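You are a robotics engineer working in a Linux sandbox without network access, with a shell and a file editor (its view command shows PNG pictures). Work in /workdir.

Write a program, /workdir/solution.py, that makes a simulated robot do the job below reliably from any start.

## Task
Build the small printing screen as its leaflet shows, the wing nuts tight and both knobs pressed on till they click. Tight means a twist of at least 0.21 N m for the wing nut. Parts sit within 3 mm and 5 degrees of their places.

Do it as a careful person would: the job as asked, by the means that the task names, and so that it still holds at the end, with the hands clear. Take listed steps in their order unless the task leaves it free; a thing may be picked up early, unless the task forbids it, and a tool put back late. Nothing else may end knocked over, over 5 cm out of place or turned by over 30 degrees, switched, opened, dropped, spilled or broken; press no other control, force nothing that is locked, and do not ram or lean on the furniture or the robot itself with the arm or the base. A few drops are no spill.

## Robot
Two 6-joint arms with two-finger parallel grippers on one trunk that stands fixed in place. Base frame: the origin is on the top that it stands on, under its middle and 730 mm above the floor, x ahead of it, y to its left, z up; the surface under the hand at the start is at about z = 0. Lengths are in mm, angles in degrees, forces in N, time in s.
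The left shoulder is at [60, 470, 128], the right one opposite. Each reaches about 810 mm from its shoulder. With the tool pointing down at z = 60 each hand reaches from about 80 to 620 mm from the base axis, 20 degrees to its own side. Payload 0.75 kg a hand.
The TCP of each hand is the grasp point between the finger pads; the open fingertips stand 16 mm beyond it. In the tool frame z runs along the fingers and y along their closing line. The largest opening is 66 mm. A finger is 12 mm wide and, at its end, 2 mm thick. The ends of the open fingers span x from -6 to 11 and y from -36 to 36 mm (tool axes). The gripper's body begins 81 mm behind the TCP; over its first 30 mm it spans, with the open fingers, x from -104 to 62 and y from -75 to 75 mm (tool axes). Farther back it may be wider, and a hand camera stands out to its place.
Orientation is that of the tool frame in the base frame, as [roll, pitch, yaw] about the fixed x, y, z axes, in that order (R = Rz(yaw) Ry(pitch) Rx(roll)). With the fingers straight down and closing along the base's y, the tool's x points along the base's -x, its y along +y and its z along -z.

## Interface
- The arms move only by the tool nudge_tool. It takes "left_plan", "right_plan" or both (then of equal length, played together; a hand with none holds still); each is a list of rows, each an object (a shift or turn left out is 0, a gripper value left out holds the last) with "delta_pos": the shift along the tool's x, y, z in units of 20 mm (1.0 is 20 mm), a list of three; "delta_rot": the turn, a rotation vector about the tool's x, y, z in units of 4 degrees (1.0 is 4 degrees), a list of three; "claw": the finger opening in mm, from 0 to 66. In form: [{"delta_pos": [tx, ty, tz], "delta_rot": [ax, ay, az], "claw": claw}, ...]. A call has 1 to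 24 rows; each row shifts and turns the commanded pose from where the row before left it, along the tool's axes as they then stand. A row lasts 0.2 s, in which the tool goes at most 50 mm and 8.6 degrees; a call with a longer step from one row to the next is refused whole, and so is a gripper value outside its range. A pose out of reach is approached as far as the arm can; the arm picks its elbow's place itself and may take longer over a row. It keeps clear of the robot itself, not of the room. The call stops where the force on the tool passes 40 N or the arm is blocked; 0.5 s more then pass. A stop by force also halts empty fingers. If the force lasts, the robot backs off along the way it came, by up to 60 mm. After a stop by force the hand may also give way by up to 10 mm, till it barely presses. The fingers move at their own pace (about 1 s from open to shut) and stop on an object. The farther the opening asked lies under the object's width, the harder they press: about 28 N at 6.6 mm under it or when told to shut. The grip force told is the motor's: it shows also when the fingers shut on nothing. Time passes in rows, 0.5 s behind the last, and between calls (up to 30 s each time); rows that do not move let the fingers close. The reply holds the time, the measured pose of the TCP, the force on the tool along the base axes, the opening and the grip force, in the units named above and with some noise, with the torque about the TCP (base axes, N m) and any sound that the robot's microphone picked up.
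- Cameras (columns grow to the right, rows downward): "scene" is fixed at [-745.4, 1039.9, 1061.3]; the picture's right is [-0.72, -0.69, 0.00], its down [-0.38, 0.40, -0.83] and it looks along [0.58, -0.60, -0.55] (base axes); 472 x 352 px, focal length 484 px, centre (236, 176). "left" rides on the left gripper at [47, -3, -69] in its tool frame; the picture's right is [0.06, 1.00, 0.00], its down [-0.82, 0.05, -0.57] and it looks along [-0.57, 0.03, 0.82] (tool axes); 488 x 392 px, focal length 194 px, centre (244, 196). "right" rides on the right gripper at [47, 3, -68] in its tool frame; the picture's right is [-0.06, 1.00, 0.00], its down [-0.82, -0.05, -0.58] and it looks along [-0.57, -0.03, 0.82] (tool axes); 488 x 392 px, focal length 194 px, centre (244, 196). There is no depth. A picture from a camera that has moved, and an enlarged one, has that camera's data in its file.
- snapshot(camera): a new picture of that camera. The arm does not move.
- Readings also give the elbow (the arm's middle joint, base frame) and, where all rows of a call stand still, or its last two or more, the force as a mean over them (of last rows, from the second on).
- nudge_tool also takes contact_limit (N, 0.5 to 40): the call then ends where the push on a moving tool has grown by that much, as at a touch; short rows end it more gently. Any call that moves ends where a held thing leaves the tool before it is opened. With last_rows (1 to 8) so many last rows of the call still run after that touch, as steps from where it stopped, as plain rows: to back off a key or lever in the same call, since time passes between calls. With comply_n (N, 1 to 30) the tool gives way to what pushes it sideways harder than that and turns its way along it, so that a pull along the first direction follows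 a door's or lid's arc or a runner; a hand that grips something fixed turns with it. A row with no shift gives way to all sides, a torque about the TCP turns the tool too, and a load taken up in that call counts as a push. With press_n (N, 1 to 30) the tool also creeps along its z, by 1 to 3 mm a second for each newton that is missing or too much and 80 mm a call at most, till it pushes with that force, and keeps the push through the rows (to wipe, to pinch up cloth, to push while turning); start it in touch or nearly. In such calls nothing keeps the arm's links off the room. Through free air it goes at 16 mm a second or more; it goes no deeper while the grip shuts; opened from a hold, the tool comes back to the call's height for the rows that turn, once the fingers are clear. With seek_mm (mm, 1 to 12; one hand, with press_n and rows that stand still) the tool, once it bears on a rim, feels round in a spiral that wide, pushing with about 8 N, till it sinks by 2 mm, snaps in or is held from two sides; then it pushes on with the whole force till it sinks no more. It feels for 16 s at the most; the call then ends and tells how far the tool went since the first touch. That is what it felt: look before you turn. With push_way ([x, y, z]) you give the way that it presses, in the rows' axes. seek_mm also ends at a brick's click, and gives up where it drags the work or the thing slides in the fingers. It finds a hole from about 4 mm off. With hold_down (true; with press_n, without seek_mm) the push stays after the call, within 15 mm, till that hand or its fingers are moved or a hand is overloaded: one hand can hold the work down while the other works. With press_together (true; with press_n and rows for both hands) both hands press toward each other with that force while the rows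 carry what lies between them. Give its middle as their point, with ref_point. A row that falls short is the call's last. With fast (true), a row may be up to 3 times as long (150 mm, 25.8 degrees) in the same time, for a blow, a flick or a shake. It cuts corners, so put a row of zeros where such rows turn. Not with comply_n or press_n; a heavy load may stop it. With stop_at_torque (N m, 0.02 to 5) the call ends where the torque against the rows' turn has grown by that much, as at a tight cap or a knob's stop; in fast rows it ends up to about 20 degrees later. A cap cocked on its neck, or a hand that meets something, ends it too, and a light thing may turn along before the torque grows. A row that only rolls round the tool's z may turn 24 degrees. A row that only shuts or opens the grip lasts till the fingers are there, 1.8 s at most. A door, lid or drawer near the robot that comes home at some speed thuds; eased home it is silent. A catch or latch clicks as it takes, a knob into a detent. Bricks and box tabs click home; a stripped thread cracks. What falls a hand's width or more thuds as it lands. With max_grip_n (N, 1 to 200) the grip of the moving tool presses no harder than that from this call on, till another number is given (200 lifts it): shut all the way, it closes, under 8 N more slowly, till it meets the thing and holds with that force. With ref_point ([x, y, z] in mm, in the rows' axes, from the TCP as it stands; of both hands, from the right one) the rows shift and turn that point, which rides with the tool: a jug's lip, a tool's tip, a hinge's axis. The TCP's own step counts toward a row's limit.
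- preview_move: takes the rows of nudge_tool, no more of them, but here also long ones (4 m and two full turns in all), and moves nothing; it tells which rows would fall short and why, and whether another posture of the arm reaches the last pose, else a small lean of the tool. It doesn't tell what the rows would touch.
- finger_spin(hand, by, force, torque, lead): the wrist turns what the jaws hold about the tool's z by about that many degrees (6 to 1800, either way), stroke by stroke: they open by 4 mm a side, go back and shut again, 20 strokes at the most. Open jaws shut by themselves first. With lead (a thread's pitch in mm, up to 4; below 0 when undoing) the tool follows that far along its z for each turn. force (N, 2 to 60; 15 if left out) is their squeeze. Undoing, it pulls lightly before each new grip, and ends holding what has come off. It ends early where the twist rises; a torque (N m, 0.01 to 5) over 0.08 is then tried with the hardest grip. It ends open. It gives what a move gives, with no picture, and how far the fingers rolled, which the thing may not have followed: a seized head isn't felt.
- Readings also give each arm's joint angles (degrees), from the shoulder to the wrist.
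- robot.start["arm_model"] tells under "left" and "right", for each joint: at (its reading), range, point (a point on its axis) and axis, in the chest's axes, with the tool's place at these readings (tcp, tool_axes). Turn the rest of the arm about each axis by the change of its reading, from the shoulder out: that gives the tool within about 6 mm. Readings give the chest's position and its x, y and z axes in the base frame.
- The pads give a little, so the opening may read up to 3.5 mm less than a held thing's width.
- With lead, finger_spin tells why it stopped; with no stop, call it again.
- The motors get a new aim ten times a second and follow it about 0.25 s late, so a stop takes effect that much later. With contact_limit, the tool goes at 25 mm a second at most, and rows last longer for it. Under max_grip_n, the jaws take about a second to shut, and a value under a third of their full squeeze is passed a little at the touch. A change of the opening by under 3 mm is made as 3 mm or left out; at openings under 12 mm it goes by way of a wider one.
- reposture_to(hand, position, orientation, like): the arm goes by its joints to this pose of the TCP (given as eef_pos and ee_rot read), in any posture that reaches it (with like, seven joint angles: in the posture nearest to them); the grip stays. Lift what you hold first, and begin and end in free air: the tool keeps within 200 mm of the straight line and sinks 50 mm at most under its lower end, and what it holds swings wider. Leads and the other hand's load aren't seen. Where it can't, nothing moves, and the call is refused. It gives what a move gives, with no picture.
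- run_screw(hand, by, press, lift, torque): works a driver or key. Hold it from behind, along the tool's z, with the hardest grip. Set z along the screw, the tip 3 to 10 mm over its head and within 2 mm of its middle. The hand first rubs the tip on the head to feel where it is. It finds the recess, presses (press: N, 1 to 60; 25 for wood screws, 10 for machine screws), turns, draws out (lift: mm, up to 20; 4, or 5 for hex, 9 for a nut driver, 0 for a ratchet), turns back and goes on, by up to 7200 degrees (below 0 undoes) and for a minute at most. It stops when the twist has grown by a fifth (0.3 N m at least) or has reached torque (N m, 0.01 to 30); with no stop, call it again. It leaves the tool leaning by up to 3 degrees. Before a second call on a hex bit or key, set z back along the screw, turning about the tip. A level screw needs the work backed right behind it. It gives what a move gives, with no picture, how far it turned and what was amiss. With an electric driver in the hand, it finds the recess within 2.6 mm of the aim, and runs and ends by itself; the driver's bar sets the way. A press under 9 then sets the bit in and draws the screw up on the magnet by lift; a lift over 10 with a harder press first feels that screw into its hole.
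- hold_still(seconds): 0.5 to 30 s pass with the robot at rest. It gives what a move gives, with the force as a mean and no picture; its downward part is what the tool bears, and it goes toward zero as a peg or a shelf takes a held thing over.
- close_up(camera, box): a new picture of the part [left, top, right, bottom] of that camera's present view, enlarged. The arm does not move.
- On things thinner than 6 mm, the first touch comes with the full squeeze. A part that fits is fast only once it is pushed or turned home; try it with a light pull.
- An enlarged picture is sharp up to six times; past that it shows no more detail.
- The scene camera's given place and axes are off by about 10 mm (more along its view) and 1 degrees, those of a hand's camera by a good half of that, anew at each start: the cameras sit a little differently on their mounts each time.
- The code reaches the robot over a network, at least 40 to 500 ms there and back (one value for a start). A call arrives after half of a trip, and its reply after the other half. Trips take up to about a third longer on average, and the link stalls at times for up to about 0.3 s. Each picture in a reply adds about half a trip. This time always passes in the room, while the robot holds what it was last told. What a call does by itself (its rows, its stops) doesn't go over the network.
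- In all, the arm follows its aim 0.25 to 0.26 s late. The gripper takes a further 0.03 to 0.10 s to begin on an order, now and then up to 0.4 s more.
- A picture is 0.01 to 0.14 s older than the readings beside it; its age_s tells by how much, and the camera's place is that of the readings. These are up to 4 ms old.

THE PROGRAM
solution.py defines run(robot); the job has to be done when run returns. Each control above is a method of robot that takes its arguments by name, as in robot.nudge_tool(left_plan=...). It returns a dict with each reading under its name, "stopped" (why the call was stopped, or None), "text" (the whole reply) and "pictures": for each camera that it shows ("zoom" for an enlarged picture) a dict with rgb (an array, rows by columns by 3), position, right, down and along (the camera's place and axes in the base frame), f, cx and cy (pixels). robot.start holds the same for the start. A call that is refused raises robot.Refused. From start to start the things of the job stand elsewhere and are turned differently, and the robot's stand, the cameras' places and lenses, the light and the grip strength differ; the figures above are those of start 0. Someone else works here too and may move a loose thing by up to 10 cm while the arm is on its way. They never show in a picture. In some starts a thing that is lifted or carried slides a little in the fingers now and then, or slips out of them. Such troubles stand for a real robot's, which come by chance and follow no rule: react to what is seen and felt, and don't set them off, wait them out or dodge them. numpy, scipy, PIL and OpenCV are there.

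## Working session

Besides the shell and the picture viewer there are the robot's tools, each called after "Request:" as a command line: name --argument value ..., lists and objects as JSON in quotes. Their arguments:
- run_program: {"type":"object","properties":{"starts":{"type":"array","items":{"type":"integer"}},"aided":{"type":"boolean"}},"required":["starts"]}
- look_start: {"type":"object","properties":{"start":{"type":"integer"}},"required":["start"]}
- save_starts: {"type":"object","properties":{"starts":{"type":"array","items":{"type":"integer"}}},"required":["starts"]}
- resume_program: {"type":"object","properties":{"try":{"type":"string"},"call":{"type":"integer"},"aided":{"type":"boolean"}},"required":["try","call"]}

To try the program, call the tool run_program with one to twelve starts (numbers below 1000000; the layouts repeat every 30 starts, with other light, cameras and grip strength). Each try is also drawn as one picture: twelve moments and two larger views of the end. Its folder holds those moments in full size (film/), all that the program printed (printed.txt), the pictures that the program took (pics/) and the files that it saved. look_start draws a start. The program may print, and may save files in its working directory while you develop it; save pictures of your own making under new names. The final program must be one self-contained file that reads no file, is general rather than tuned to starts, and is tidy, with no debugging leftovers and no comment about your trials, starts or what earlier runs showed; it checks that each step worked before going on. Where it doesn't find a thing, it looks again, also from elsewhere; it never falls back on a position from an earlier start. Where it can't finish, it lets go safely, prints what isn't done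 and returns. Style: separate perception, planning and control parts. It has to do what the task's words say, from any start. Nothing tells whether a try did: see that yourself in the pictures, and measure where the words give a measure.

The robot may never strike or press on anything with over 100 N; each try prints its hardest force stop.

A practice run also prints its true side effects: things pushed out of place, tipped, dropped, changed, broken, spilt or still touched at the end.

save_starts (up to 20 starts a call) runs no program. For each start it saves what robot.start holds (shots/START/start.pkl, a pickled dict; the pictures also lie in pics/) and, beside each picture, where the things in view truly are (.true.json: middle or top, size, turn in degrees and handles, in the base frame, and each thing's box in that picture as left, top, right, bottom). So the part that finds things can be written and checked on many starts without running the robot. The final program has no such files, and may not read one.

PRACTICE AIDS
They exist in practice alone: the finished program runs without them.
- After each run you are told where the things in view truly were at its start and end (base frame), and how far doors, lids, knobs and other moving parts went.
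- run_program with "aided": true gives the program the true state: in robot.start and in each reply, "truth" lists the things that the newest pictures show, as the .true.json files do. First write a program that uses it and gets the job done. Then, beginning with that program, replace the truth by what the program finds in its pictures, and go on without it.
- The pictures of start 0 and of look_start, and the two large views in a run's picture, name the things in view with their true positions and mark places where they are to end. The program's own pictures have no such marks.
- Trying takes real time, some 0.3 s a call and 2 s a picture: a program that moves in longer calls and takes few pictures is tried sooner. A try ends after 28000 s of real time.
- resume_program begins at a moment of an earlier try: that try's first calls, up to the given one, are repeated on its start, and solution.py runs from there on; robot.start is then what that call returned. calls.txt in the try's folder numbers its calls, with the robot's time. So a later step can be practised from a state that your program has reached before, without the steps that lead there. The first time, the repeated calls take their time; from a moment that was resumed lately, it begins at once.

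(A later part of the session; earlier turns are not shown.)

View /workdir/pics/m.png

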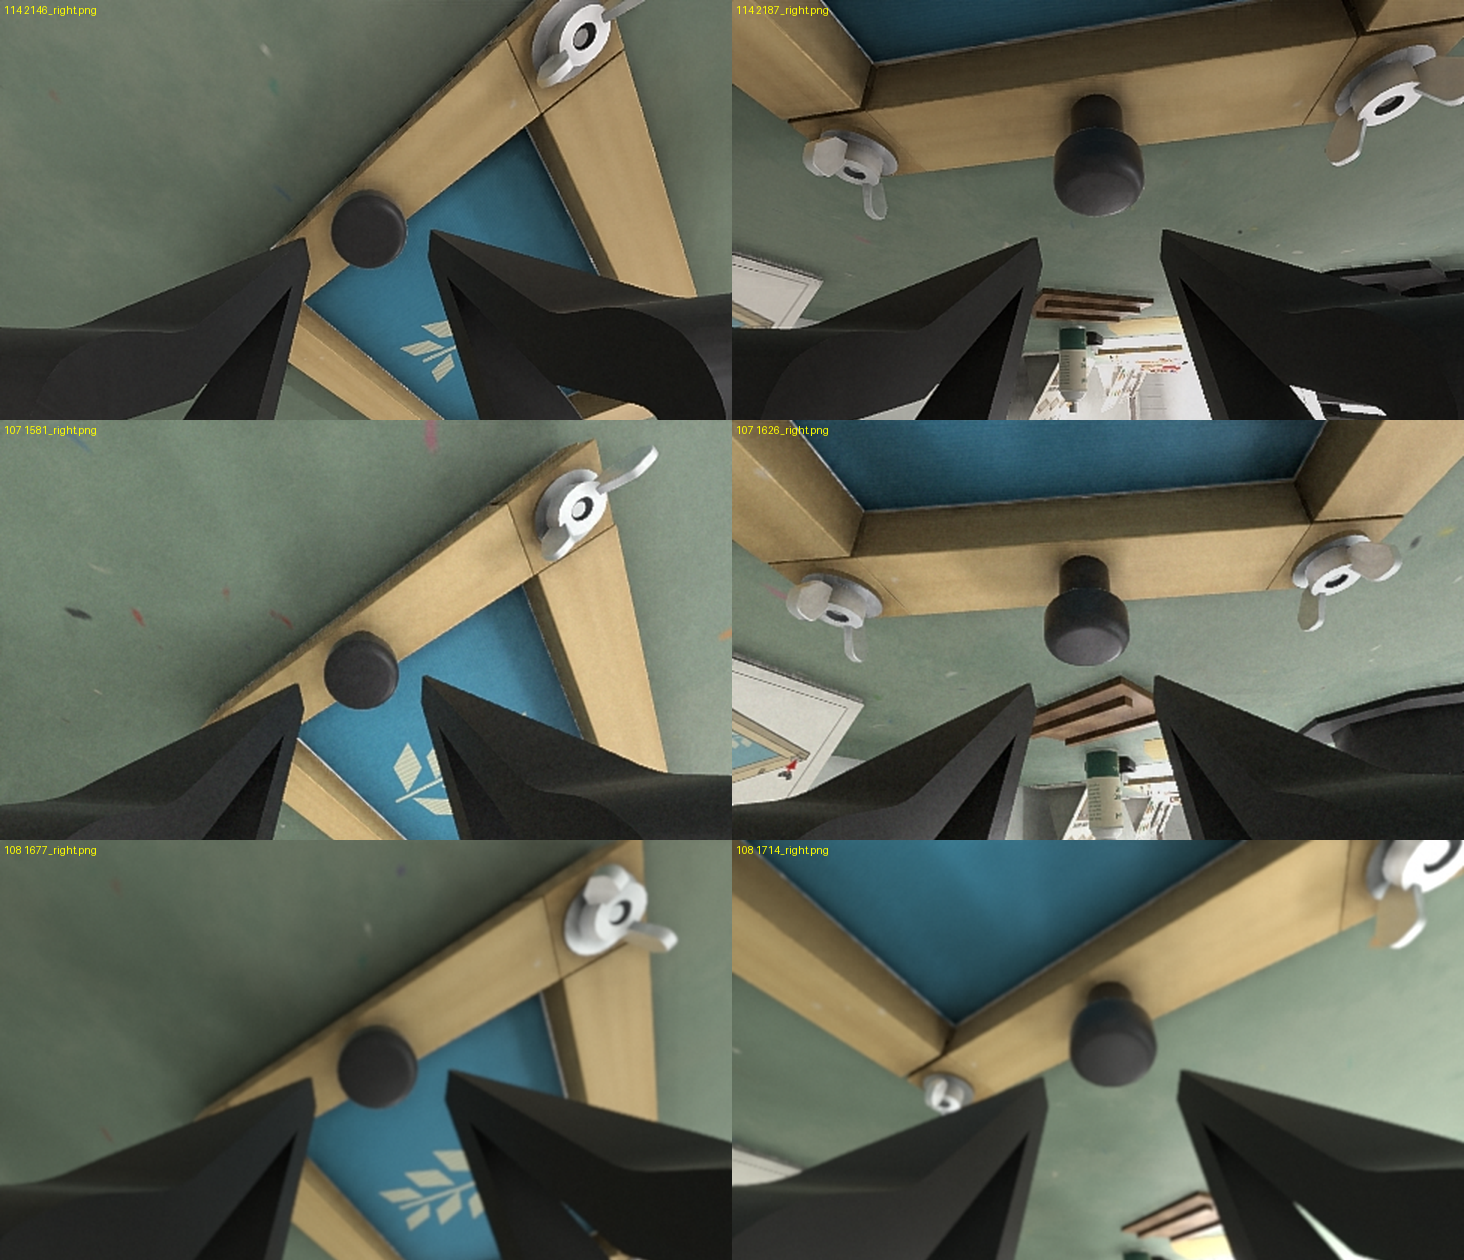

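```bash
cd /workdir && cat > dev/corners.py <<'EOF'
import sys, glob, os, json, numpy as np
from PIL import Image, ImageDraw
run=sys.argv[1]
items=[a.split(',') for a in sys.argv[2:]]
S=150
m=Image.new("RGB",(S*8+10,S*((len(items)+1)//2)))
for r,(s,x,y,a) in enumerate(items):
    x,y,a=float(x),float(y),np.radians(float(a))
    d=f"runs/{run}_start{s}/pics"
    files=sorted(glob.glob(d+"/*.json"), key=lambda f:-int(os.path.basename(f).split('_')[0]))
    files=[f for f in files if 'true' not in f and 'scene' not in f]
    for c,(u,v) in enumerate([(116,86),(116,-86),(-116,86),(-116,-86)]):
        P=np.array([x+u*np.cos(a)-v*np.sin(a), y+u*np.sin(a)+v*np.cos(a), 30.])
        for f in files[:140]:
            j=json.load(open(f)); q=P-np.array(j['position']); z=q@np.array(j['along'])
            if z<30 or np.linalg.norm(q)>175: continue
            px=j['cx']+j['f']*(q@np.array(j['right']))/z; py=j['cy']+j['f']*(q@np.array(j['down']))/z
            im=Image.open(f[:-5]+".png").convert("RGB"); h=j['f']*32/z
            if not(h*.6<px<im.width-h*.6 and h*.6<py<im.height-h*.6): continue
            if (q@np.array(j['down']))/z>-0.15: continue
            t=im.crop((int(px-h),int(py-h),int(px+h),int(py+h))).resize((S,S),Image.LANCZOS)
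            ImageDraw.Draw(t).text((2,2),f"{s} #{os.path.basename(f).split('_')[0]}/{os.path.basename(files[0]).split('_')[0]}",fill=(255,255,0))
            m.paste(t,((r%2)*(4*S+10)+c*S,(r//2)*S)); break
m.save("pics/m.png")
EOF
python3 dev/corners.py 079 104,275,-2,-98 105,301,-9,67 106,278,-3,-103 107,320,-12,75 108,275,-37,-88 109,286,1,76 110,334,23,-87 111,368,10,101 112,320,30,177 113,314,-16,99 114,285,-6,-96 115,345,-87,121
```

```text
(no output)
```

View /workdir/pics/m.png

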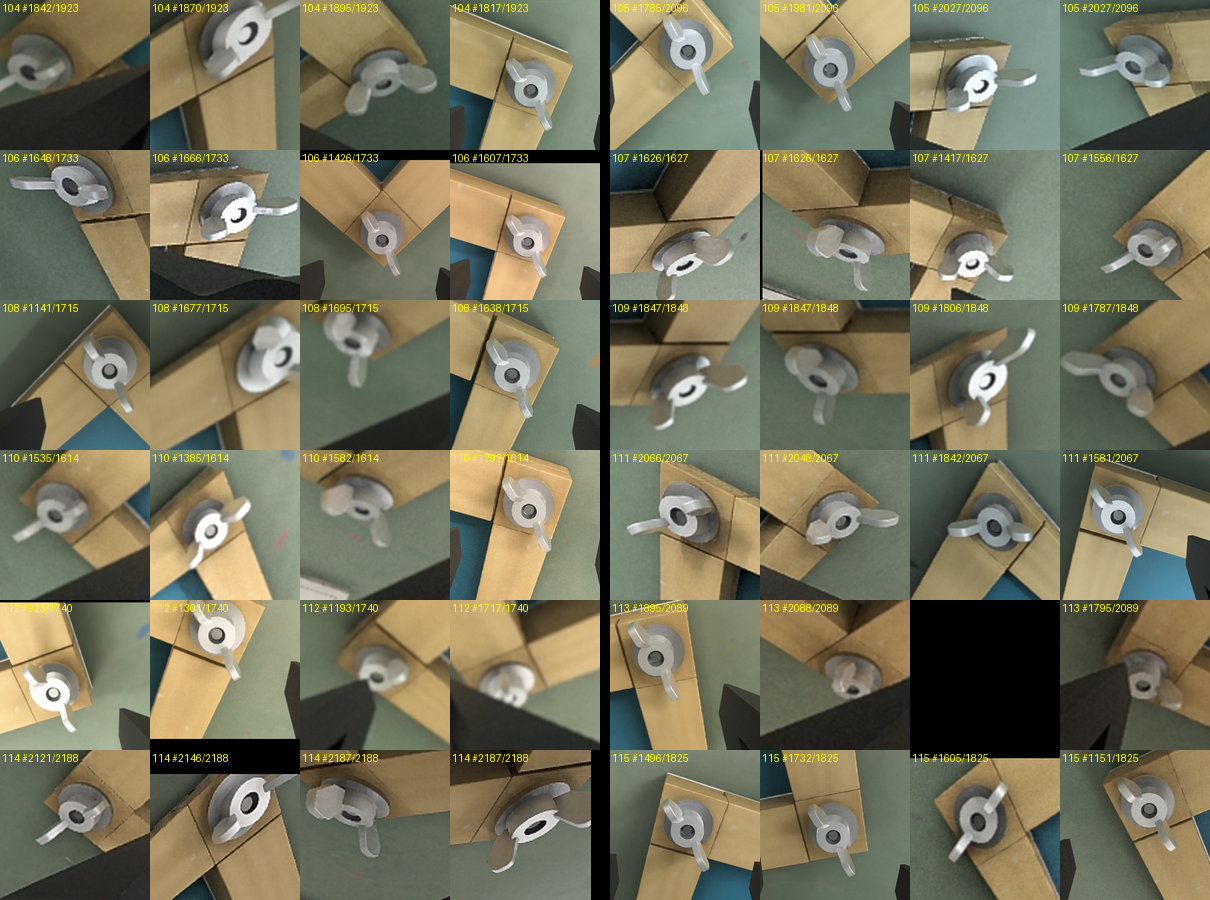

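Request:
run_program --starts '[116,117,118,119,120,121,122,123,124,125,126,127]' --aided false

```text
start 116: the program ran to its end; ended at 2299 s after 1858 calls; force stops 0; side effects: none; picture: runs/080_start116/film.png
truly, at the start (base frame, mm): stencil panel middle [408.0, 36.0, 15.0], turned -153.0 degrees; long frame bar middle [421.0, 228.0, 10.0], turned 5.0 degrees; short frame bar middle [470.0, -162.0, 16.0], turned 3.0 degrees; long frame bar middle [505.0, 291.0, 10.0], turned 178.0 degrees; short frame bar middle [463.0, -234.0, 16.0], turned -175.0 degrees; washer middle [409.0, 452.0, 18.0], turned -82.0 degrees; washer middle [417.0, 393.0, 18.0], turned -82.0 degrees; washer middle [478.0, 461.0, 18.0], turned -82.0 degrees; washer middle [486.0, 402.0, 18.0], turned -82.0 degrees; lifting knob middle [195.0, -268.0, 15.0], turned 59.0 degrees; lifting knob middle [406.0, -370.0, 15.0], turned -83.0 degrees; wing nut middle [296.0, -411.0, 7.0], turned 145.0 degrees; wing nut middle [268.0, -179.0, 7.0], turned 69.0 degrees; screen leaflet middle [684.0, 20.0, 133.0], turned -90.0 degrees; washer rest middle [448.0, 427.0, 9.0], turned -82.0 degrees
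truly, at the end (base frame, mm): stencil panel middle [350.0, -6.0, 15.0], turned -103.0 degrees; long frame bar middle [433.0, -25.0, 12.0], turned -103.0 degrees; short frame bar middle [376.0, 107.0, 18.0], turned 167.0 degrees; long frame bar middle [265.0, 14.0, 12.0], turned -103.0 degrees; short frame bar middle [324.0, -119.0, 18.0], turned -13.0 degrees; washer middle [460.0, 88.0, 23.0], turned -122.0 degrees; washer middle [407.0, -138.0, 23.0], turned -154.0 degrees; washer middle [292.0, 126.0, 23.0], turned -156.0 degrees; lifting knob middle [324.0, -119.0, 37.0], turned 42.0 degrees; lifting knob middle [376.0, 107.0, 37.0], turned -122.0 degrees; wing nut middle [408.0, -138.0, 33.0], turned -75.0 degrees; wing nut middle [240.0, -100.0, 33.0], turned 6.0 degrees; wing nut middle [459.0, 88.0, 33.0], turned 68.0 degrees; glue can nozzle middle [450.0, 568.0, 147.0], slid to -0.0 (shut 0.0, open 3.0); washer rest middle [448.0, 427.0, 9.0], turned -82.0 degrees; can middle [450.0, 568.0, 68.0], turned -90.0 degrees
truly, parts that move: glue can nozzle slides from 0 (shut) to 3 (open) mm: -0 at the start, -0 to -0 on the way, -0 at the end

start 117: the program ran to its end; ended at 2735 s after 1683 calls; force stops 0; side effects: none; picture: runs/080_start117/film.png
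truly, at the start (base frame, mm): stencil panel middle [295.0, -32.0, 15.0], turned -1.0 degrees; long frame bar middle [417.0, 234.0, 10.0], turned 8.0 degrees; short frame bar middle [409.0, 125.0, 16.0], turned -6.0 degrees; long frame bar middle [99.0, 103.0, 10.0], turned 90.0 degrees; short frame bar middle [510.0, -125.0, 16.0], turned 79.0 degrees; washer middle [390.0, 394.0, 18.0], turned -59.0 degrees; washer middle [421.0, 343.0, 18.0], turned -59.0 degrees; washer middle [450.0, 430.0, 18.0], turned -59.0 degrees; lifting knob middle [354.0, -214.0, 15.0], turned 78.0 degrees; lifting knob middle [428.0, -177.0, 15.0], turned 87.0 degrees; wing nut middle [271.0, -250.0, 7.0], turned 140.0 degrees; wing nut middle [328.0, -396.0, 7.0], turned -136.0 degrees; wing nut middle [383.0, -422.0, 7.0], turned 109.0 degrees; wing nut middle [393.0, -294.0, 7.0], turned 55.0 degrees; washer rest middle [436.0, 386.0, 9.0], turned -59.0 degrees; screen leaflet middle [676.0, -15.0, 133.0], turned -91.0 degrees
truly, at the end (base frame, mm): stencil panel middle [307.0, -18.0, 15.0], turned -5.0 degrees; long frame bar middle [315.0, 68.0, 12.0], turned -5.0 degrees; short frame bar middle [191.0, -7.0, 18.0], turned 85.0 degrees; long frame bar middle [299.0, -104.0, 12.0], turned -5.0 degrees; short frame bar middle [423.0, -28.0, 18.0], turned 85.0 degrees; washer middle [415.0, -114.0, 23.0], turned -136.0 degrees; washer middle [431.0, 57.0, 23.0], turned -157.0 degrees; lifting knob middle [423.0, -28.0, 37.0], turned 102.0 degrees; lifting knob middle [191.0, -7.0, 37.0], turned 25.0 degrees; wing nut middle [431.0, 58.0, 33.0], turned -106.0 degrees; wing nut middle [415.0, -114.0, 33.0], turned -21.0 degrees; wing nut middle [184.0, -93.0, 33.0], turned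 -18.0 degrees; wing nut middle [200.0, 79.0, 33.0], turned 42.0 degrees; washer rest middle [436.0, 386.0, 9.0], turned -59.0 degrees; can middle [450.0, 568.0, 68.0], turned -90.0 degrees; calico middle [298.0, 623.0, 1.0], its own corners [[215.0, 711.0, 1.0], [210.0, 544.0, 1.0], [376.0, 537.0, 1.0], [382.0, 704.0, 1.0]], 100% lying open
truly, parts that move: glue can nozzle slides from 0 (shut) to 3 (open) mm: -0 at the start, -0 to -0 on the way, -0 at the end
Trying again: a wing nut is not where it was.

start 118: the program ran to its end; ended at 2779 s after 1712 calls; force stops 0; side effects: none; picture: runs/080_start118/film.png
truly, at the start (base frame, mm): stencil panel middle [231.0, 13.0, 15.0], turned -167.0 degrees; long frame bar middle [468.0, -43.0, 10.0], turned 96.0 degrees; short frame bar middle [379.0, -235.0, 16.0], turned 15.0 degrees; long frame bar middle [387.0, 221.0, 10.0], turned 2.0 degrees; short frame bar middle [408.0, -372.0, 16.0], turned -177.0 degrees; washer middle [192.0, 356.0, 18.0], turned -91.0 degrees; washer middle [191.0, 296.0, 18.0], turned -91.0 degrees; washer middle [262.0, 355.0, 18.0], turned -91.0 degrees; washer middle [261.0, 295.0, 18.0], turned -91.0 degrees; lifting knob middle [577.0, -352.0, 15.0], turned -82.0 degrees; lifting knob middle [301.0, -526.0, 15.0], turned 76.0 degrees; wing nut middle [117.0, -330.0, 7.0], turned -19.0 degrees; wing nut middle [204.0, -200.0, 7.0], turned 95.0 degrees; wing nut middle [442.0, -552.0, 7.0], turned 154.0 degrees; wing nut middle [471.0, -322.0, 7.0], turned 30.0 degrees; washer rest middle [226.0, 326.0, 9.0], turned -91.0 degrees
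truly, at the end (base frame, mm): stencil panel middle [281.0, 2.0, 15.0], turned -95.0 degrees; long frame bar middle [367.0, -5.0, 12.0], turned -94.0 degrees; short frame bar middle [271.0, -114.0, 18.0], turned -5.0 degrees; long frame bar middle [195.0, 9.0, 12.0], turned 85.0 degrees; short frame bar middle [290.0, 118.0, 18.0], turned -5.0 degrees; washer middle [205.0, 125.0, 23.0], turned 176.0 degrees; washer middle [357.0, -121.0, 23.0], turned -125.0 degrees; lifting knob middle [290.0, 118.0, 37.0], turned 35.0 degrees; lifting knob middle [271.0, -114.0, 37.0], turned 128.0 degrees; wing nut middle [357.0, -120.0, 33.0], turned -17.0 degrees; wing nut middle [205.0, 125.0, 33.0], turned 45.0 degrees; can middle [450.0, 468.0, 68.0], turned -90.0 degrees; calico middle [298.0, 523.0, 1.0], its own corners [[214.0, 611.0, 1.0], [209.0, 444.0, 1.0], [376.0, 437.0, 1.0], [382.0, 604.0, 1.0]], 100% lying open; washer rest middle [226.0, 326.0, 9.0], turned -91.0 degrees; tray middle [460.0, 568.0, 10.0], turned -90.0 degrees; underlay middle [352.0, 744.0, 11.0], turned -88.0 degrees
truly, parts that move: glue can nozzle slides from 0 (shut) to 3 (open) mm: -0 at the start, -0 to -0 on the way, -0 at the end
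Trying again: a wing nut sits askew in the fingers.

start 119: the program ran to its end; ended at 2667 s after 1670 calls; force stops 0; side effects: none; picture: runs/080_start119/film.png
truly, at the start (base frame, mm): stencil panel middle [232.0, 31.0, 15.0], turned -28.0 degrees; long frame bar middle [425.0, 223.0, 10.0], turned 4.0 degrees; short frame bar middle [458.0, 17.0, 16.0], turned -95.0 degrees; long frame bar middle [434.0, 313.0, 10.0], turned -1.0 degrees; short frame bar middle [307.0, -469.0, 16.0], turned 172.0 degrees; washer middle [328.0, 479.0, 18.0], turned -125.0 degrees; washer middle [293.0, 430.0, 18.0], turned -125.0 degrees; washer middle [385.0, 439.0, 18.0], turned -125.0 degrees; washer middle [350.0, 390.0, 18.0], turned -125.0 degrees; lifting knob middle [527.0, -270.0, 15.0], turned -65.0 degrees; lifting knob middle [371.0, -169.0, 15.0], turned 156.0 degrees; wing nut middle [465.0, -341.0, 7.0], turned -81.0 degrees; wing nut middle [338.0, -367.0, 7.0], turned -166.0 degrees; washer rest middle [339.0, 435.0, 9.0], turned -125.0 degrees; screen leaflet middle [684.0, 20.0, 133.0], turned -90.0 degrees; glue can nozzle middle [450.0, 568.0, 147.0], slid to -0.0 (shut 0.0, open 3.0)
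truly, at the end (base frame, mm): stencil panel middle [270.0, 5.0, 15.0], turned -85.0 degrees; long frame bar middle [184.0, -3.0, 12.0], turned -85.0 degrees; short frame bar middle [260.0, 120.0, 18.0], turned -175.0 degrees; long frame bar middle [355.0, 12.0, 12.0], turned -85.0 degrees; short frame bar middle [280.0, -111.0, 18.0], turned -175.0 degrees; washer middle [365.0, -104.0, 23.0], turned -17.0 degrees; washer middle [175.0, 112.0, 23.0], turned -158.0 degrees; washer middle [194.0, -118.0, 23.0], turned -32.0 degrees; washer middle [345.0, 128.0, 23.0], turned -172.0 degrees; lifting knob middle [280.0, -111.0, 37.0], turned -34.0 degrees; lifting knob middle [260.0, 120.0, 37.0], turned 151.0 degrees; wing nut middle [366.0, -103.0, 33.0], turned -37.0 degrees; wing nut middle [346.0, 128.0, 33.0], turned 49.0 degrees; wing nut middle [174.0, 113.0, 33.0], turned 27.0 degrees; glue can nozzle middle [450.0, 568.0, 147.0], slid to -0.0 (shut 0.0, open 3.0); washer rest middle [339.0, 435.0, 9.0], turned -125.0 degrees
truly, parts that move: glue can nozzle slides from 0 (shut) to 3 (open) mm: -0 at the start, -0 to -0 on the way, -0 at the end

start 120: the program ran to its end; ended at 2231 s after 1623 calls; force stops 0; side effects: none; picture: runs/080_start120/film.png
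truly, at the start (base frame, mm): stencil panel middle [302.0, 38.0, 15.0], turned -86.0 degrees; long frame bar middle [410.0, 227.0, 10.0], turned 0.0 degrees; short frame bar middle [203.0, -178.0, 16.0], turned 25.0 degrees; long frame bar middle [355.0, 299.0, 10.0], turned 1.0 degrees; short frame bar middle [498.0, -103.0, 16.0], turned 93.0 degrees; washer middle [292.0, 467.0, 18.0], turned -126.0 degrees; washer middle [257.0, 419.0, 18.0], turned -126.0 degrees; washer middle [349.0, 426.0, 18.0], turned -126.0 degrees; washer middle [314.0, 377.0, 18.0], turned -126.0 degrees; lifting knob middle [287.0, -350.0, 15.0], turned 67.0 degrees; lifting knob middle [447.0, -239.0, 15.0], turned -149.0 degrees; wing nut middle [398.0, -145.0, 7.0], turned 154.0 degrees; wing nut middle [414.0, -447.0, 7.0], turned 91.0 degrees; wing nut middle [340.0, -263.0, 7.0], turned -162.0 degrees; screen leaflet middle [661.0, 40.0, 133.0], turned -88.0 degrees; washer rest middle [303.0, 422.0, 9.0], turned -126.0 degrees
truly, at the end (base frame, mm): stencil panel middle [295.0, 36.0, 15.0], turned -90.0 degrees; long frame bar middle [382.0, 36.0, 12.0], turned -90.0 degrees; short frame bar middle [297.0, -80.0, 18.0], turned 0.0 degrees; long frame bar middle [209.0, 34.0, 12.0], turned -90.0 degrees; short frame bar middle [295.0, 152.0, 18.0], turned 0.0 degrees; washer middle [381.0, -80.0, 23.0], turned 54.0 degrees; washer middle [209.0, 151.0, 23.0], turned -180.0 degrees; lifting knob middle [295.0, 152.0, 37.0], turned 36.0 degrees; lifting knob middle [297.0, -80.0, 37.0], turned -121.0 degrees; wing nut middle [208.0, 151.0, 33.0], turned 44.0 degrees; wing nut middle [210.0, -81.0, 33.0], turned -14.0 degrees; wing nut middle [382.0, -80.0, 33.0], turned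 -8.0 degrees; glue can nozzle middle [450.0, 568.0, 147.0], slid to -0.0 (shut 0.0, open 3.0); washer rest middle [303.0, 422.0, 9.0], turned -126.0 degrees; can middle [450.0, 568.0, 68.0], turned -90.0 degrees; calico middle [298.0, 623.0, 1.0], its own corners [[215.0, 711.0, 1.0], [210.0, 544.0, 1.0], [376.0, 537.0, 1.0], [382.0, 704.0, 1.0]], 100% lying open
truly, parts that move: glue can nozzle slides from 0 (shut) to 3 (open) mm: -0 at the start, -0 to -0 on the way, -0 at the end
Trying again: a long bar is not where it was.

start 121: the program ran to its end; ended at 2242 s after 1545 calls; force stops 0; side effects: none; picture: runs/080_start121/film.png
truly, at the start (base frame, mm): stencil panel middle [253.0, -48.0, 15.0], turned -18.0 degrees; long frame bar middle [388.0, 299.0, 10.0], turned 169.0 degrees; short frame bar middle [202.0, -291.0, 16.0], turned 180.0 degrees; long frame bar middle [407.0, 186.0, 10.0], turned 172.0 degrees; short frame bar middle [468.0, 25.0, 16.0], turned -98.0 degrees; washer middle [399.0, 446.0, 18.0], turned -78.0 degrees; washer middle [411.0, 387.0, 18.0], turned -78.0 degrees; washer middle [467.0, 460.0, 18.0], turned -78.0 degrees; washer middle [480.0, 401.0, 18.0], turned -78.0 degrees; lifting knob middle [461.0, -185.0, 15.0], turned 7.0 degrees; lifting knob middle [563.0, -261.0, 15.0], turned -51.0 degrees; wing nut middle [347.0, -389.0, 7.0], turned 57.0 degrees; wing nut middle [383.0, -460.0, 7.0], turned 63.0 degrees; wing nut middle [299.0, -220.0, 7.0], turned -147.0 degrees; wing nut middle [434.0, -265.0, 7.0], turned -170.0 degrees; screen leaflet middle [667.0, 31.0, 133.0], turned -94.0 degrees
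truly, at the end (base frame, mm): stencil panel middle [288.0, 7.0, 15.0], turned -79.0 degrees; long frame bar middle [373.0, 23.0, 12.0], turned 101.0 degrees; short frame bar middle [309.0, -108.0, 18.0], turned -169.0 degrees; long frame bar middle [203.0, -9.0, 12.0], turned -79.0 degrees; short frame bar middle [265.0, 121.0, 18.0], turned -169.0 degrees; washer middle [350.0, 137.0, 23.0], turned -157.0 degrees; washer middle [394.0, -91.0, 23.0], turned -103.0 degrees; washer middle [181.0, 104.0, 23.0], turned 161.0 degrees; lifting knob middle [309.0, -108.0, 37.0], turned 45.0 degrees; lifting knob middle [265.0, 121.0, 37.0], turned -13.0 degrees; wing nut middle [351.0, 137.0, 33.0], turned 52.0 degrees; wing nut middle [225.0, -124.0, 33.0], turned -3.0 degrees; wing nut middle [182.0, 104.0, 33.0], turned 31.0 degrees; wing nut middle [394.0, -91.0, 33.0], turned -27.0 degrees; glue can nozzle middle [450.0, 568.0, 147.0], slid to -0.0 (shut 0.0, open 3.0); washer rest middle [439.0, 424.0, 9.0], turned -78.0 degrees
truly, parts that move: glue can nozzle slides from 0 (shut) to 3 (open) mm: -0 at the start, -0 to -0 on the way, -0 at the end

start 122: the program ran to its end; ended at 2166 s after 1742 calls; force stops 0; side effects: none; picture: runs/080_start122/film.png
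truly, at the start (base frame, mm): stencil panel middle [264.0, 31.0, 15.0], turned -180.0 degrees; long frame bar middle [398.0, 215.0, 10.0], turned -5.0 degrees; short frame bar middle [340.0, -187.0, 16.0], turned 11.0 degrees; long frame bar middle [410.0, 283.0, 10.0], turned 2.0 degrees; short frame bar middle [212.0, -263.0, 16.0], turned 3.0 degrees; washer middle [332.0, 446.0, 18.0], turned -95.0 degrees; washer middle [327.0, 386.0, 18.0], turned -95.0 degrees; washer middle [402.0, 440.0, 18.0], turned -95.0 degrees; washer middle [397.0, 380.0, 18.0], turned -95.0 degrees; lifting knob middle [247.0, -379.0, 15.0], turned -110.0 degrees; lifting knob middle [352.0, -273.0, 15.0], turned -95.0 degrees; wing nut middle [444.0, -80.0, 7.0], turned 175.0 degrees; wing nut middle [578.0, -271.0, 7.0], turned 162.0 degrees; wing nut middle [418.0, -475.0, 7.0], turned -128.0 degrees; wing nut middle [310.0, -399.0, 7.0], turned -99.0 degrees; screen leaflet middle [670.0, 51.0, 133.0], turned -88.0 degrees
truly, at the end (base frame, mm): stencil panel middle [279.0, -4.0, 15.0], turned -98.0 degrees; long frame bar middle [364.0, -16.0, 12.0], turned -98.0 degrees; short frame bar middle [295.0, 111.0, 18.0], turned -8.0 degrees; long frame bar middle [193.0, 8.0, 12.0], turned 82.0 degrees; short frame bar middle [262.0, -119.0, 18.0], turned -8.0 degrees; washer middle [347.0, -131.0, 23.0], turned -105.0 degrees; washer middle [209.0, 123.0, 23.0], turned -157.0 degrees; lifting knob middle [295.0, 111.0, 37.0], turned 174.0 degrees; lifting knob middle [262.0, -119.0, 37.0], turned -79.0 degrees; wing nut middle [210.0, 123.0, 33.0], turned -171.0 degrees; wing nut middle [177.0, -107.0, 33.0], turned -87.0 degrees; wing nut middle [380.0, 99.0, 33.0],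 turned 72.0 degrees; wing nut middle [348.0, -131.0, 33.0], turned -25.0 degrees; glue can nozzle middle [450.0, 568.0, 147.0], slid to -0.0 (shut 0.0, open 3.0); washer rest middle [364.0, 413.0, 9.0], turned -95.0 degrees; can middle [450.0, 568.0, 68.0], turned -90.0 degrees
truly, parts that move: glue can nozzle slides from 0 (shut) to 3 (open) mm: -0 at the start, -0 to -0 on the way, -0 at the end

start 123: the program ran to its end; ended at 1921 s after 1494 calls; force stops 0; side effects: none; picture: runs/080_start123/film.png
truly, at the start (base frame, mm): stencil panel middle [267.0, 51.0, 15.0], turned 6.0 degrees; long frame bar middle [389.0, 232.0, 10.0], turned -3.0 degrees; short frame bar middle [468.0, 38.0, 16.0], turned -85.0 degrees; long frame bar middle [378.0, 302.0, 10.0], turned 171.0 degrees; short frame bar middle [361.0, -487.0, 16.0], turned 151.0 degrees; washer middle [394.0, 458.0, 18.0], turned -85.0 degrees; washer middle [398.0, 398.0, 18.0], turned -85.0 degrees; washer middle [463.0, 463.0, 18.0], turned -85.0 degrees; washer middle [468.0, 403.0, 18.0], turned -85.0 degrees; lifting knob middle [266.0, -354.0, 15.0], turned -50.0 degrees; lifting knob middle [204.0, -122.0, 15.0], turned 140.0 degrees; wing nut middle [339.0, -204.0, 7.0], turned -34.0 degrees; wing nut middle [206.0, -298.0, 7.0], turned 162.0 degrees; wing nut middle [328.0, -277.0, 7.0], turned 152.0 degrees; screen leaflet middle [659.0, 36.0, 133.0], turned -92.0 degrees; washer rest middle [431.0, 430.0, 9.0], turned -85.0 degrees
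truly, at the end (base frame, mm): stencil panel middle [302.0, 26.0, 15.0], turned -70.0 degrees; long frame bar middle [221.0, -3.0, 12.0], turned -70.0 degrees; short frame bar middle [262.0, 136.0, 18.0], turned -160.0 degrees; long frame bar middle [383.0, 55.0, 12.0], turned 110.0 degrees; short frame bar middle [341.0, -83.0, 18.0], turned 20.0 degrees; washer middle [260.0, -113.0, 23.0], turned 16.0 degrees; washer middle [182.0, 107.0, 23.0], turned -156.0 degrees; washer middle [344.0, 164.0, 23.0], turned -157.0 degrees; lifting knob middle [341.0, -83.0, 37.0], turned -29.0 degrees; lifting knob middle [262.0, 136.0, 37.0], turned 57.0 degrees; wing nut middle [260.0, -112.0, 33.0], turned -25.0 degrees; wing nut middle [344.0, 164.0, 33.0], turned 63.0 degrees; wing nut middle [182.0, 106.0, 33.0], turned 42.0 degrees; wing nut middle [422.0, -55.0, 33.0], turned -26.0 degrees; glue can nozzle middle [450.0, 568.0, 147.0], slid to -0.0 (shut 0.0, open 3.0); washer rest middle [431.0, 430.0, 9.0], turned -85.0 degrees
truly, parts that move: glue can nozzle slides from 0 (shut) to 3 (open) mm: -0 at the start, -0 to -0 on the way, -0 at the end
Trying again: a short bar is not where it was.

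start 124: the program ran to its end; ended at 2478 s after 1720 calls; force stops 0; side effects: none; picture: runs/080_start124/film.png
truly, at the start (base frame, mm): stencil panel middle [413.0, 32.0, 15.0], turned 76.0 degrees; long frame bar middle [167.0, 2.0, 10.0], turned -115.0 degrees; short frame bar middle [436.0, -167.0, 16.0], turned -11.0 degrees; long frame bar middle [342.0, 280.0, 10.0], turned 6.0 degrees; short frame bar middle [400.0, -248.0, 16.0], turned 3.0 degrees; washer middle [332.0, 466.0, 18.0], turned -112.0 degrees; washer middle [309.0, 411.0, 18.0], turned -112.0 degrees; washer middle [397.0, 439.0, 18.0], turned -112.0 degrees; washer middle [374.0, 384.0, 18.0], turned -112.0 degrees; lifting knob middle [251.0, -259.0, 15.0], turned 47.0 degrees; lifting knob middle [460.0, -482.0, 15.0], turned -103.0 degrees; wing nut middle [144.0, -266.0, 7.0], turned -152.0 degrees; wing nut middle [254.0, -373.0, 7.0], turned -25.0 degrees; wing nut middle [403.0, -351.0, 7.0], turned 20.0 degrees; wing nut middle [109.0, -198.0, 7.0], turned -61.0 degrees; washer rest middle [353.0, 425.0, 9.0], turned -112.0 degrees
truly, at the end (base frame, mm): stencil panel middle [337.0, 9.0, 15.0], turned 74.0 degrees; long frame bar middle [421.0, -14.0, 12.0], turned -106.0 degrees; short frame bar middle [370.0, 122.0, 18.0], turned 164.0 degrees; long frame bar middle [255.0, 33.0, 12.0], turned -106.0 degrees; short frame bar middle [306.0, -102.0, 18.0], turned -16.0 degrees; washer middle [389.0, -125.0, 23.0], turned -97.0 degrees; washer middle [287.0, 145.0, 23.0], turned 169.0 degrees; washer middle [451.0, 98.0, 23.0], turned -34.0 degrees; lifting knob middle [370.0, 122.0, 37.0], turned 57.0 degrees; lifting knob middle [306.0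, -102.0, 37.0], turned -52.0 degrees; wing nut middle [452.0, 98.0, 33.0], turned 63.0 degrees; wing nut middle [389.0, -126.0, 33.0], turned -30.0 degrees; wing nut middle [286.0, 145.0, 33.0], turned 60.0 degrees; glue can nozzle middle [450.0, 568.0, 147.0], slid to -0.0 (shut 0.0, open 3.0); washer rest middle [353.0, 425.0, 9.0], turned -112.0 degrees; can middle [450.0, 568.0, 68.0], turned -90.0 degrees
truly, parts that move: glue can nozzle slides from 0 (shut) to 3 (open) mm: -0 at the start, -0 to -0 on the way, -0 at the end
Trying again: stopped in row 10 (right hand): the held thing left the tool; the commanded pose is now the measured one.

start 125: the program ran to its end; ended at 2348 s after 1851 calls; force stops 0; side effects: none; picture: runs/080_start125/film.png
truly, at the start (base frame, mm): stencil panel middle [246.0, 80.0, 15.0], turned 179.0 degrees; long frame bar middle [372.0, 258.0, 10.0], turned 6.0 degrees; short frame bar middle [316.0, -112.0, 16.0], turned 179.0 degrees; long frame bar middle [469.0, 41.0, 10.0], turned -91.0 degrees; short frame bar middle [423.0, -212.0, 16.0], turned 159.0 degrees; washer middle [231.0, 442.0, 18.0], turned -92.0 degrees; washer middle [229.0, 382.0, 18.0], turned -92.0 degrees; washer middle [301.0, 439.0, 18.0], turned -92.0 degrees; washer middle [299.0, 379.0, 18.0], turned -92.0 degrees; lifting knob middle [362.0, -407.0, 15.0], turned 61.0 degrees; lifting knob middle [578.0, -390.0, 15.0], turned 39.0 degrees; wing nut middle [344.0, -317.0, 7.0], turned -7.0 degrees; wing nut middle [247.0, -267.0, 7.0], turned -127.0 degrees; wing nut middle [559.0, -245.0, 7.0], turned 127.0 degrees; screen leaflet middle [650.0, 45.0, 133.0], turned -93.0 degrees; washer rest middle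 [265.0, 410.0, 9.0], turned -92.0 degrees
truly, at the end (base frame, mm): stencil panel middle [298.0, 92.0, 15.0], turned 99.0 degrees; long frame bar middle [383.0, 106.0, 12.0], turned -81.0 degrees; short frame bar middle [317.0, -23.0, 18.0], turned -171.0 degrees; long frame bar middle [213.0, 78.0, 12.0], turned 99.0 degrees; short frame bar middle [279.0, 207.0, 18.0], turned -171.0 degrees; washer middle [401.0, -8.0, 23.0], turned -146.0 degrees; washer middle [194.0, 192.0, 23.0], turned -171.0 degrees; lifting knob middle [279.0, 207.0, 37.0], turned -169.0 degrees; lifting knob middle [317.0, -23.0, 37.0], turned 105.0 degrees; wing nut middle [194.0, 192.0, 33.0], turned 58.0 degrees; wing nut middle [401.0, -9.0, 33.0], turned -20.0 degrees; wing nut middle [232.0, -37.0, 33.0], turned -15.0 degrees; glue can nozzle middle [450.0, 568.0, 147.0], slid to -0.0 (shut 0.0, open 3.0); washer rest middle [265.0, 410.0, 9.0], turned -92.0 degrees; can middle [450.0, 568.0, 68.0], turned -90.0 degrees; calico middle [298.0, 623.0, 1.0], its own corners [[214.0, 711.0, 1.0], [209.0, 544.0, 1.0], [376.0, 537.0, 1.0], [382.0, 704.0, 1.0]], 100% lying open
truly, parts that move: glue can nozzle slides from 0 (shut) to 3 (open) mm: -0 at the start, -0 to -0 on the way, -0 at the end
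Trying again: a short bar is not where it was.

start 126: the program ran to its end; ended at 2430 s after 1716 calls; force stops 0; side effects: none; picture: runs/080_start126/film.png
truly, at the start (base frame, mm): stencil panel middle [321.0, 23.0, 15.0], turned -90.0 degrees; long frame bar middle [378.0, 191.0, 10.0], turned -1.0 degrees; short frame bar middle [494.0, -297.0, 16.0], turned -136.0 degrees; long frame bar middle [303.0, 291.0, 10.0], turned -9.0 degrees; short frame bar middle [206.0, -299.0, 16.0], turned 170.0 degrees; washer middle [310.0, 468.0, 18.0], turned -86.0 degrees; washer middle [314.0, 408.0, 18.0], turned -86.0 degrees; washer middle [380.0, 472.0, 18.0], turned -86.0 degrees; washer middle [384.0, 413.0, 18.0], turned -86.0 degrees; lifting knob middle [497.0, 74.0, 15.0], turned -8.0 degrees; lifting knob middle [299.0, -225.0, 15.0], turned -31.0 degrees; wing nut middle [317.0, -168.0, 7.0], turned 53.0 degrees; wing nut middle [558.0, -450.0, 7.0], turned 162.0 degrees; wing nut middle [356.0, -383.0, 7.0], turned -163.0 degrees; wing nut middle [471.0, -108.0, 7.0], turned -170.0 degrees; washer rest middle [347.0, 440.0, 9.0], turned -86.0 degrees
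truly, at the end (base frame, mm): stencil panel middle [328.0, 23.0, 15.0], turned -88.0 degrees; long frame bar middle [414.0, 27.0, 12.0], turned -87.0 degrees; short frame bar middle [333.0, -93.0, 18.0], turned -178.0 degrees; long frame bar middle [242.0, 20.0, 12.0], turned -88.0 degrees; short frame bar middle [323.0, 139.0, 18.0], turned 2.0 degrees; washer middle [409.0, 142.0, 23.0], turned -138.0 degrees; washer middle [237.0, 135.0, 23.0], turned -173.0 degrees; washer middle [419.0, -89.0, 23.0], turned 121.0 degrees; lifting knob middle [333.0, -93.0, 37.0], turned -27.0 degrees; wing nut middle [237.0, 135.0, 33.0], turned 47.0 degrees; wing nut middle [409.0, 142.0, 33.0], turned 78.0 degrees; wing nut middle [247.0, -97.0, 33.0], turned -66.0 degrees; wing nut middle [419.0, -89.0, 33.0], turned -4.0 degrees; glue can nozzle middle [450.0, 568.0, 147.0], slid to -0.0 (shut 0.0, open 3.0); washer rest middle [347.0, 440.0, 9.0], turned -86.0 degrees; can middle [450.0, 568.0, 68.0], turned -90.0 degrees
truly, parts that move: glue can nozzle slides from 0 (shut) to 3 (open) mm: -0 at the start, -0 to -0 on the way, -0 at the end
Trying again: no knob is in sight and within reach.

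start 127: the program ran to its end; ended at 2453 s after 1996 calls; force stops 0; side effects: none; picture: runs/080_start127/film.png
truly, at the start (base frame, mm): stencil panel middle [298.0, 8.0, 15.0], turned 158.0 degrees; long frame bar middle [271.0, 230.0, 10.0], turned -7.0 degrees; short frame bar middle [414.0, -190.0, 16.0], turned -2.0 degrees; long frame bar middle [515.0, 111.0, 10.0], turned -77.0 degrees; short frame bar middle [385.0, -245.0, 16.0], turned -2.0 degrees; washer middle [487.0, 421.0, 18.0], turned -117.0 degrees; washer middle [460.0, 367.0, 18.0], turned -117.0 degrees; washer middle [550.0, 389.0, 18.0], turned -117.0 degrees; washer middle [522.0, 335.0, 18.0], turned -117.0 degrees; lifting knob middle [194.0, -240.0, 15.0], turned -158.0 degrees; lifting knob middle [311.0, -482.0, 15.0], turned 72.0 degrees; wing nut middle [518.0, -315.0, 7.0], turned -121.0 degrees; wing nut middle [255.0, -323.0, 7.0], turned -94.0 degrees; wing nut middle [210.0, -290.0, 7.0], turned -26.0 degrees; wing nut middle [316.0, -381.0, 7.0], turned 73.0 degrees; washer rest middle [505.0, 378.0, 9.0], turned -117.0 degrees
truly, at the end (base frame, mm): stencil panel middle [316.0, 7.0, 15.0], turned 112.0 degrees; long frame bar middle [395.0, 40.0, 12.0], turned -67.0 degrees; short frame bar middle [361.0, -100.0, 18.0], turned 23.0 degrees; long frame bar middle [237.0, -26.0, 12.0], turned -67.0 degrees; short frame bar middle [271.0, 114.0, 18.0], turned 23.0 degrees; washer middle [280.0, -133.0, 23.0], turned -90.0 degrees; washer middle [192.0, 81.0, 23.0], turned -154.0 degrees; washer middle [440.0, -68.0, 23.0], turned -108.0 degrees; washer middle [350.0, 147.0, 23.0], turned -124.0 degrees; lifting knob middle [361.0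, -100.0, 37.0], turned -163.0 degrees; lifting knob middle [271.0, 114.0, 37.0], turned -3.0 degrees; wing nut middle [192.0, 81.0, 33.0], turned 41.0 degrees; wing nut middle [440.0, -68.0, 33.0], turned -20.0 degrees; wing nut middle [351.0, 147.0, 33.0], turned 64.0 degrees; wing nut middle [281.0, -133.0, 33.0], turned -166.0 degrees; can middle [450.0, 568.0, 68.0], turned -90.0 degrees
truly, parts that move: glue can nozzle slides from 0 (shut) to 3 (open) mm: -0 at the start, -0 to -0 on the way, -0 at the end
Trying again: stopped in row 2 (right hand): the held thing left the tool; the commanded pose is now the measured one.
```

```bash
cd /workdir && sed -i 's/files\[:140\]/files[:220]/' dev/corners.py && python3 dev/corners.py 080 116,350,-6,-103 117,307,-18,-5 118,281,2,-95 119,270,5,-85 120,295,36,-90 121,288,7,-79 122,279,-4,-98 123,302,26,-70 124,337,9,74 125,298,92,99 126,328,23,-88 127,316,7,112 && cp pics/m.png pics/corners080.png && python3 dev/endview.py 080 126 118
```

```text
(no output)
```

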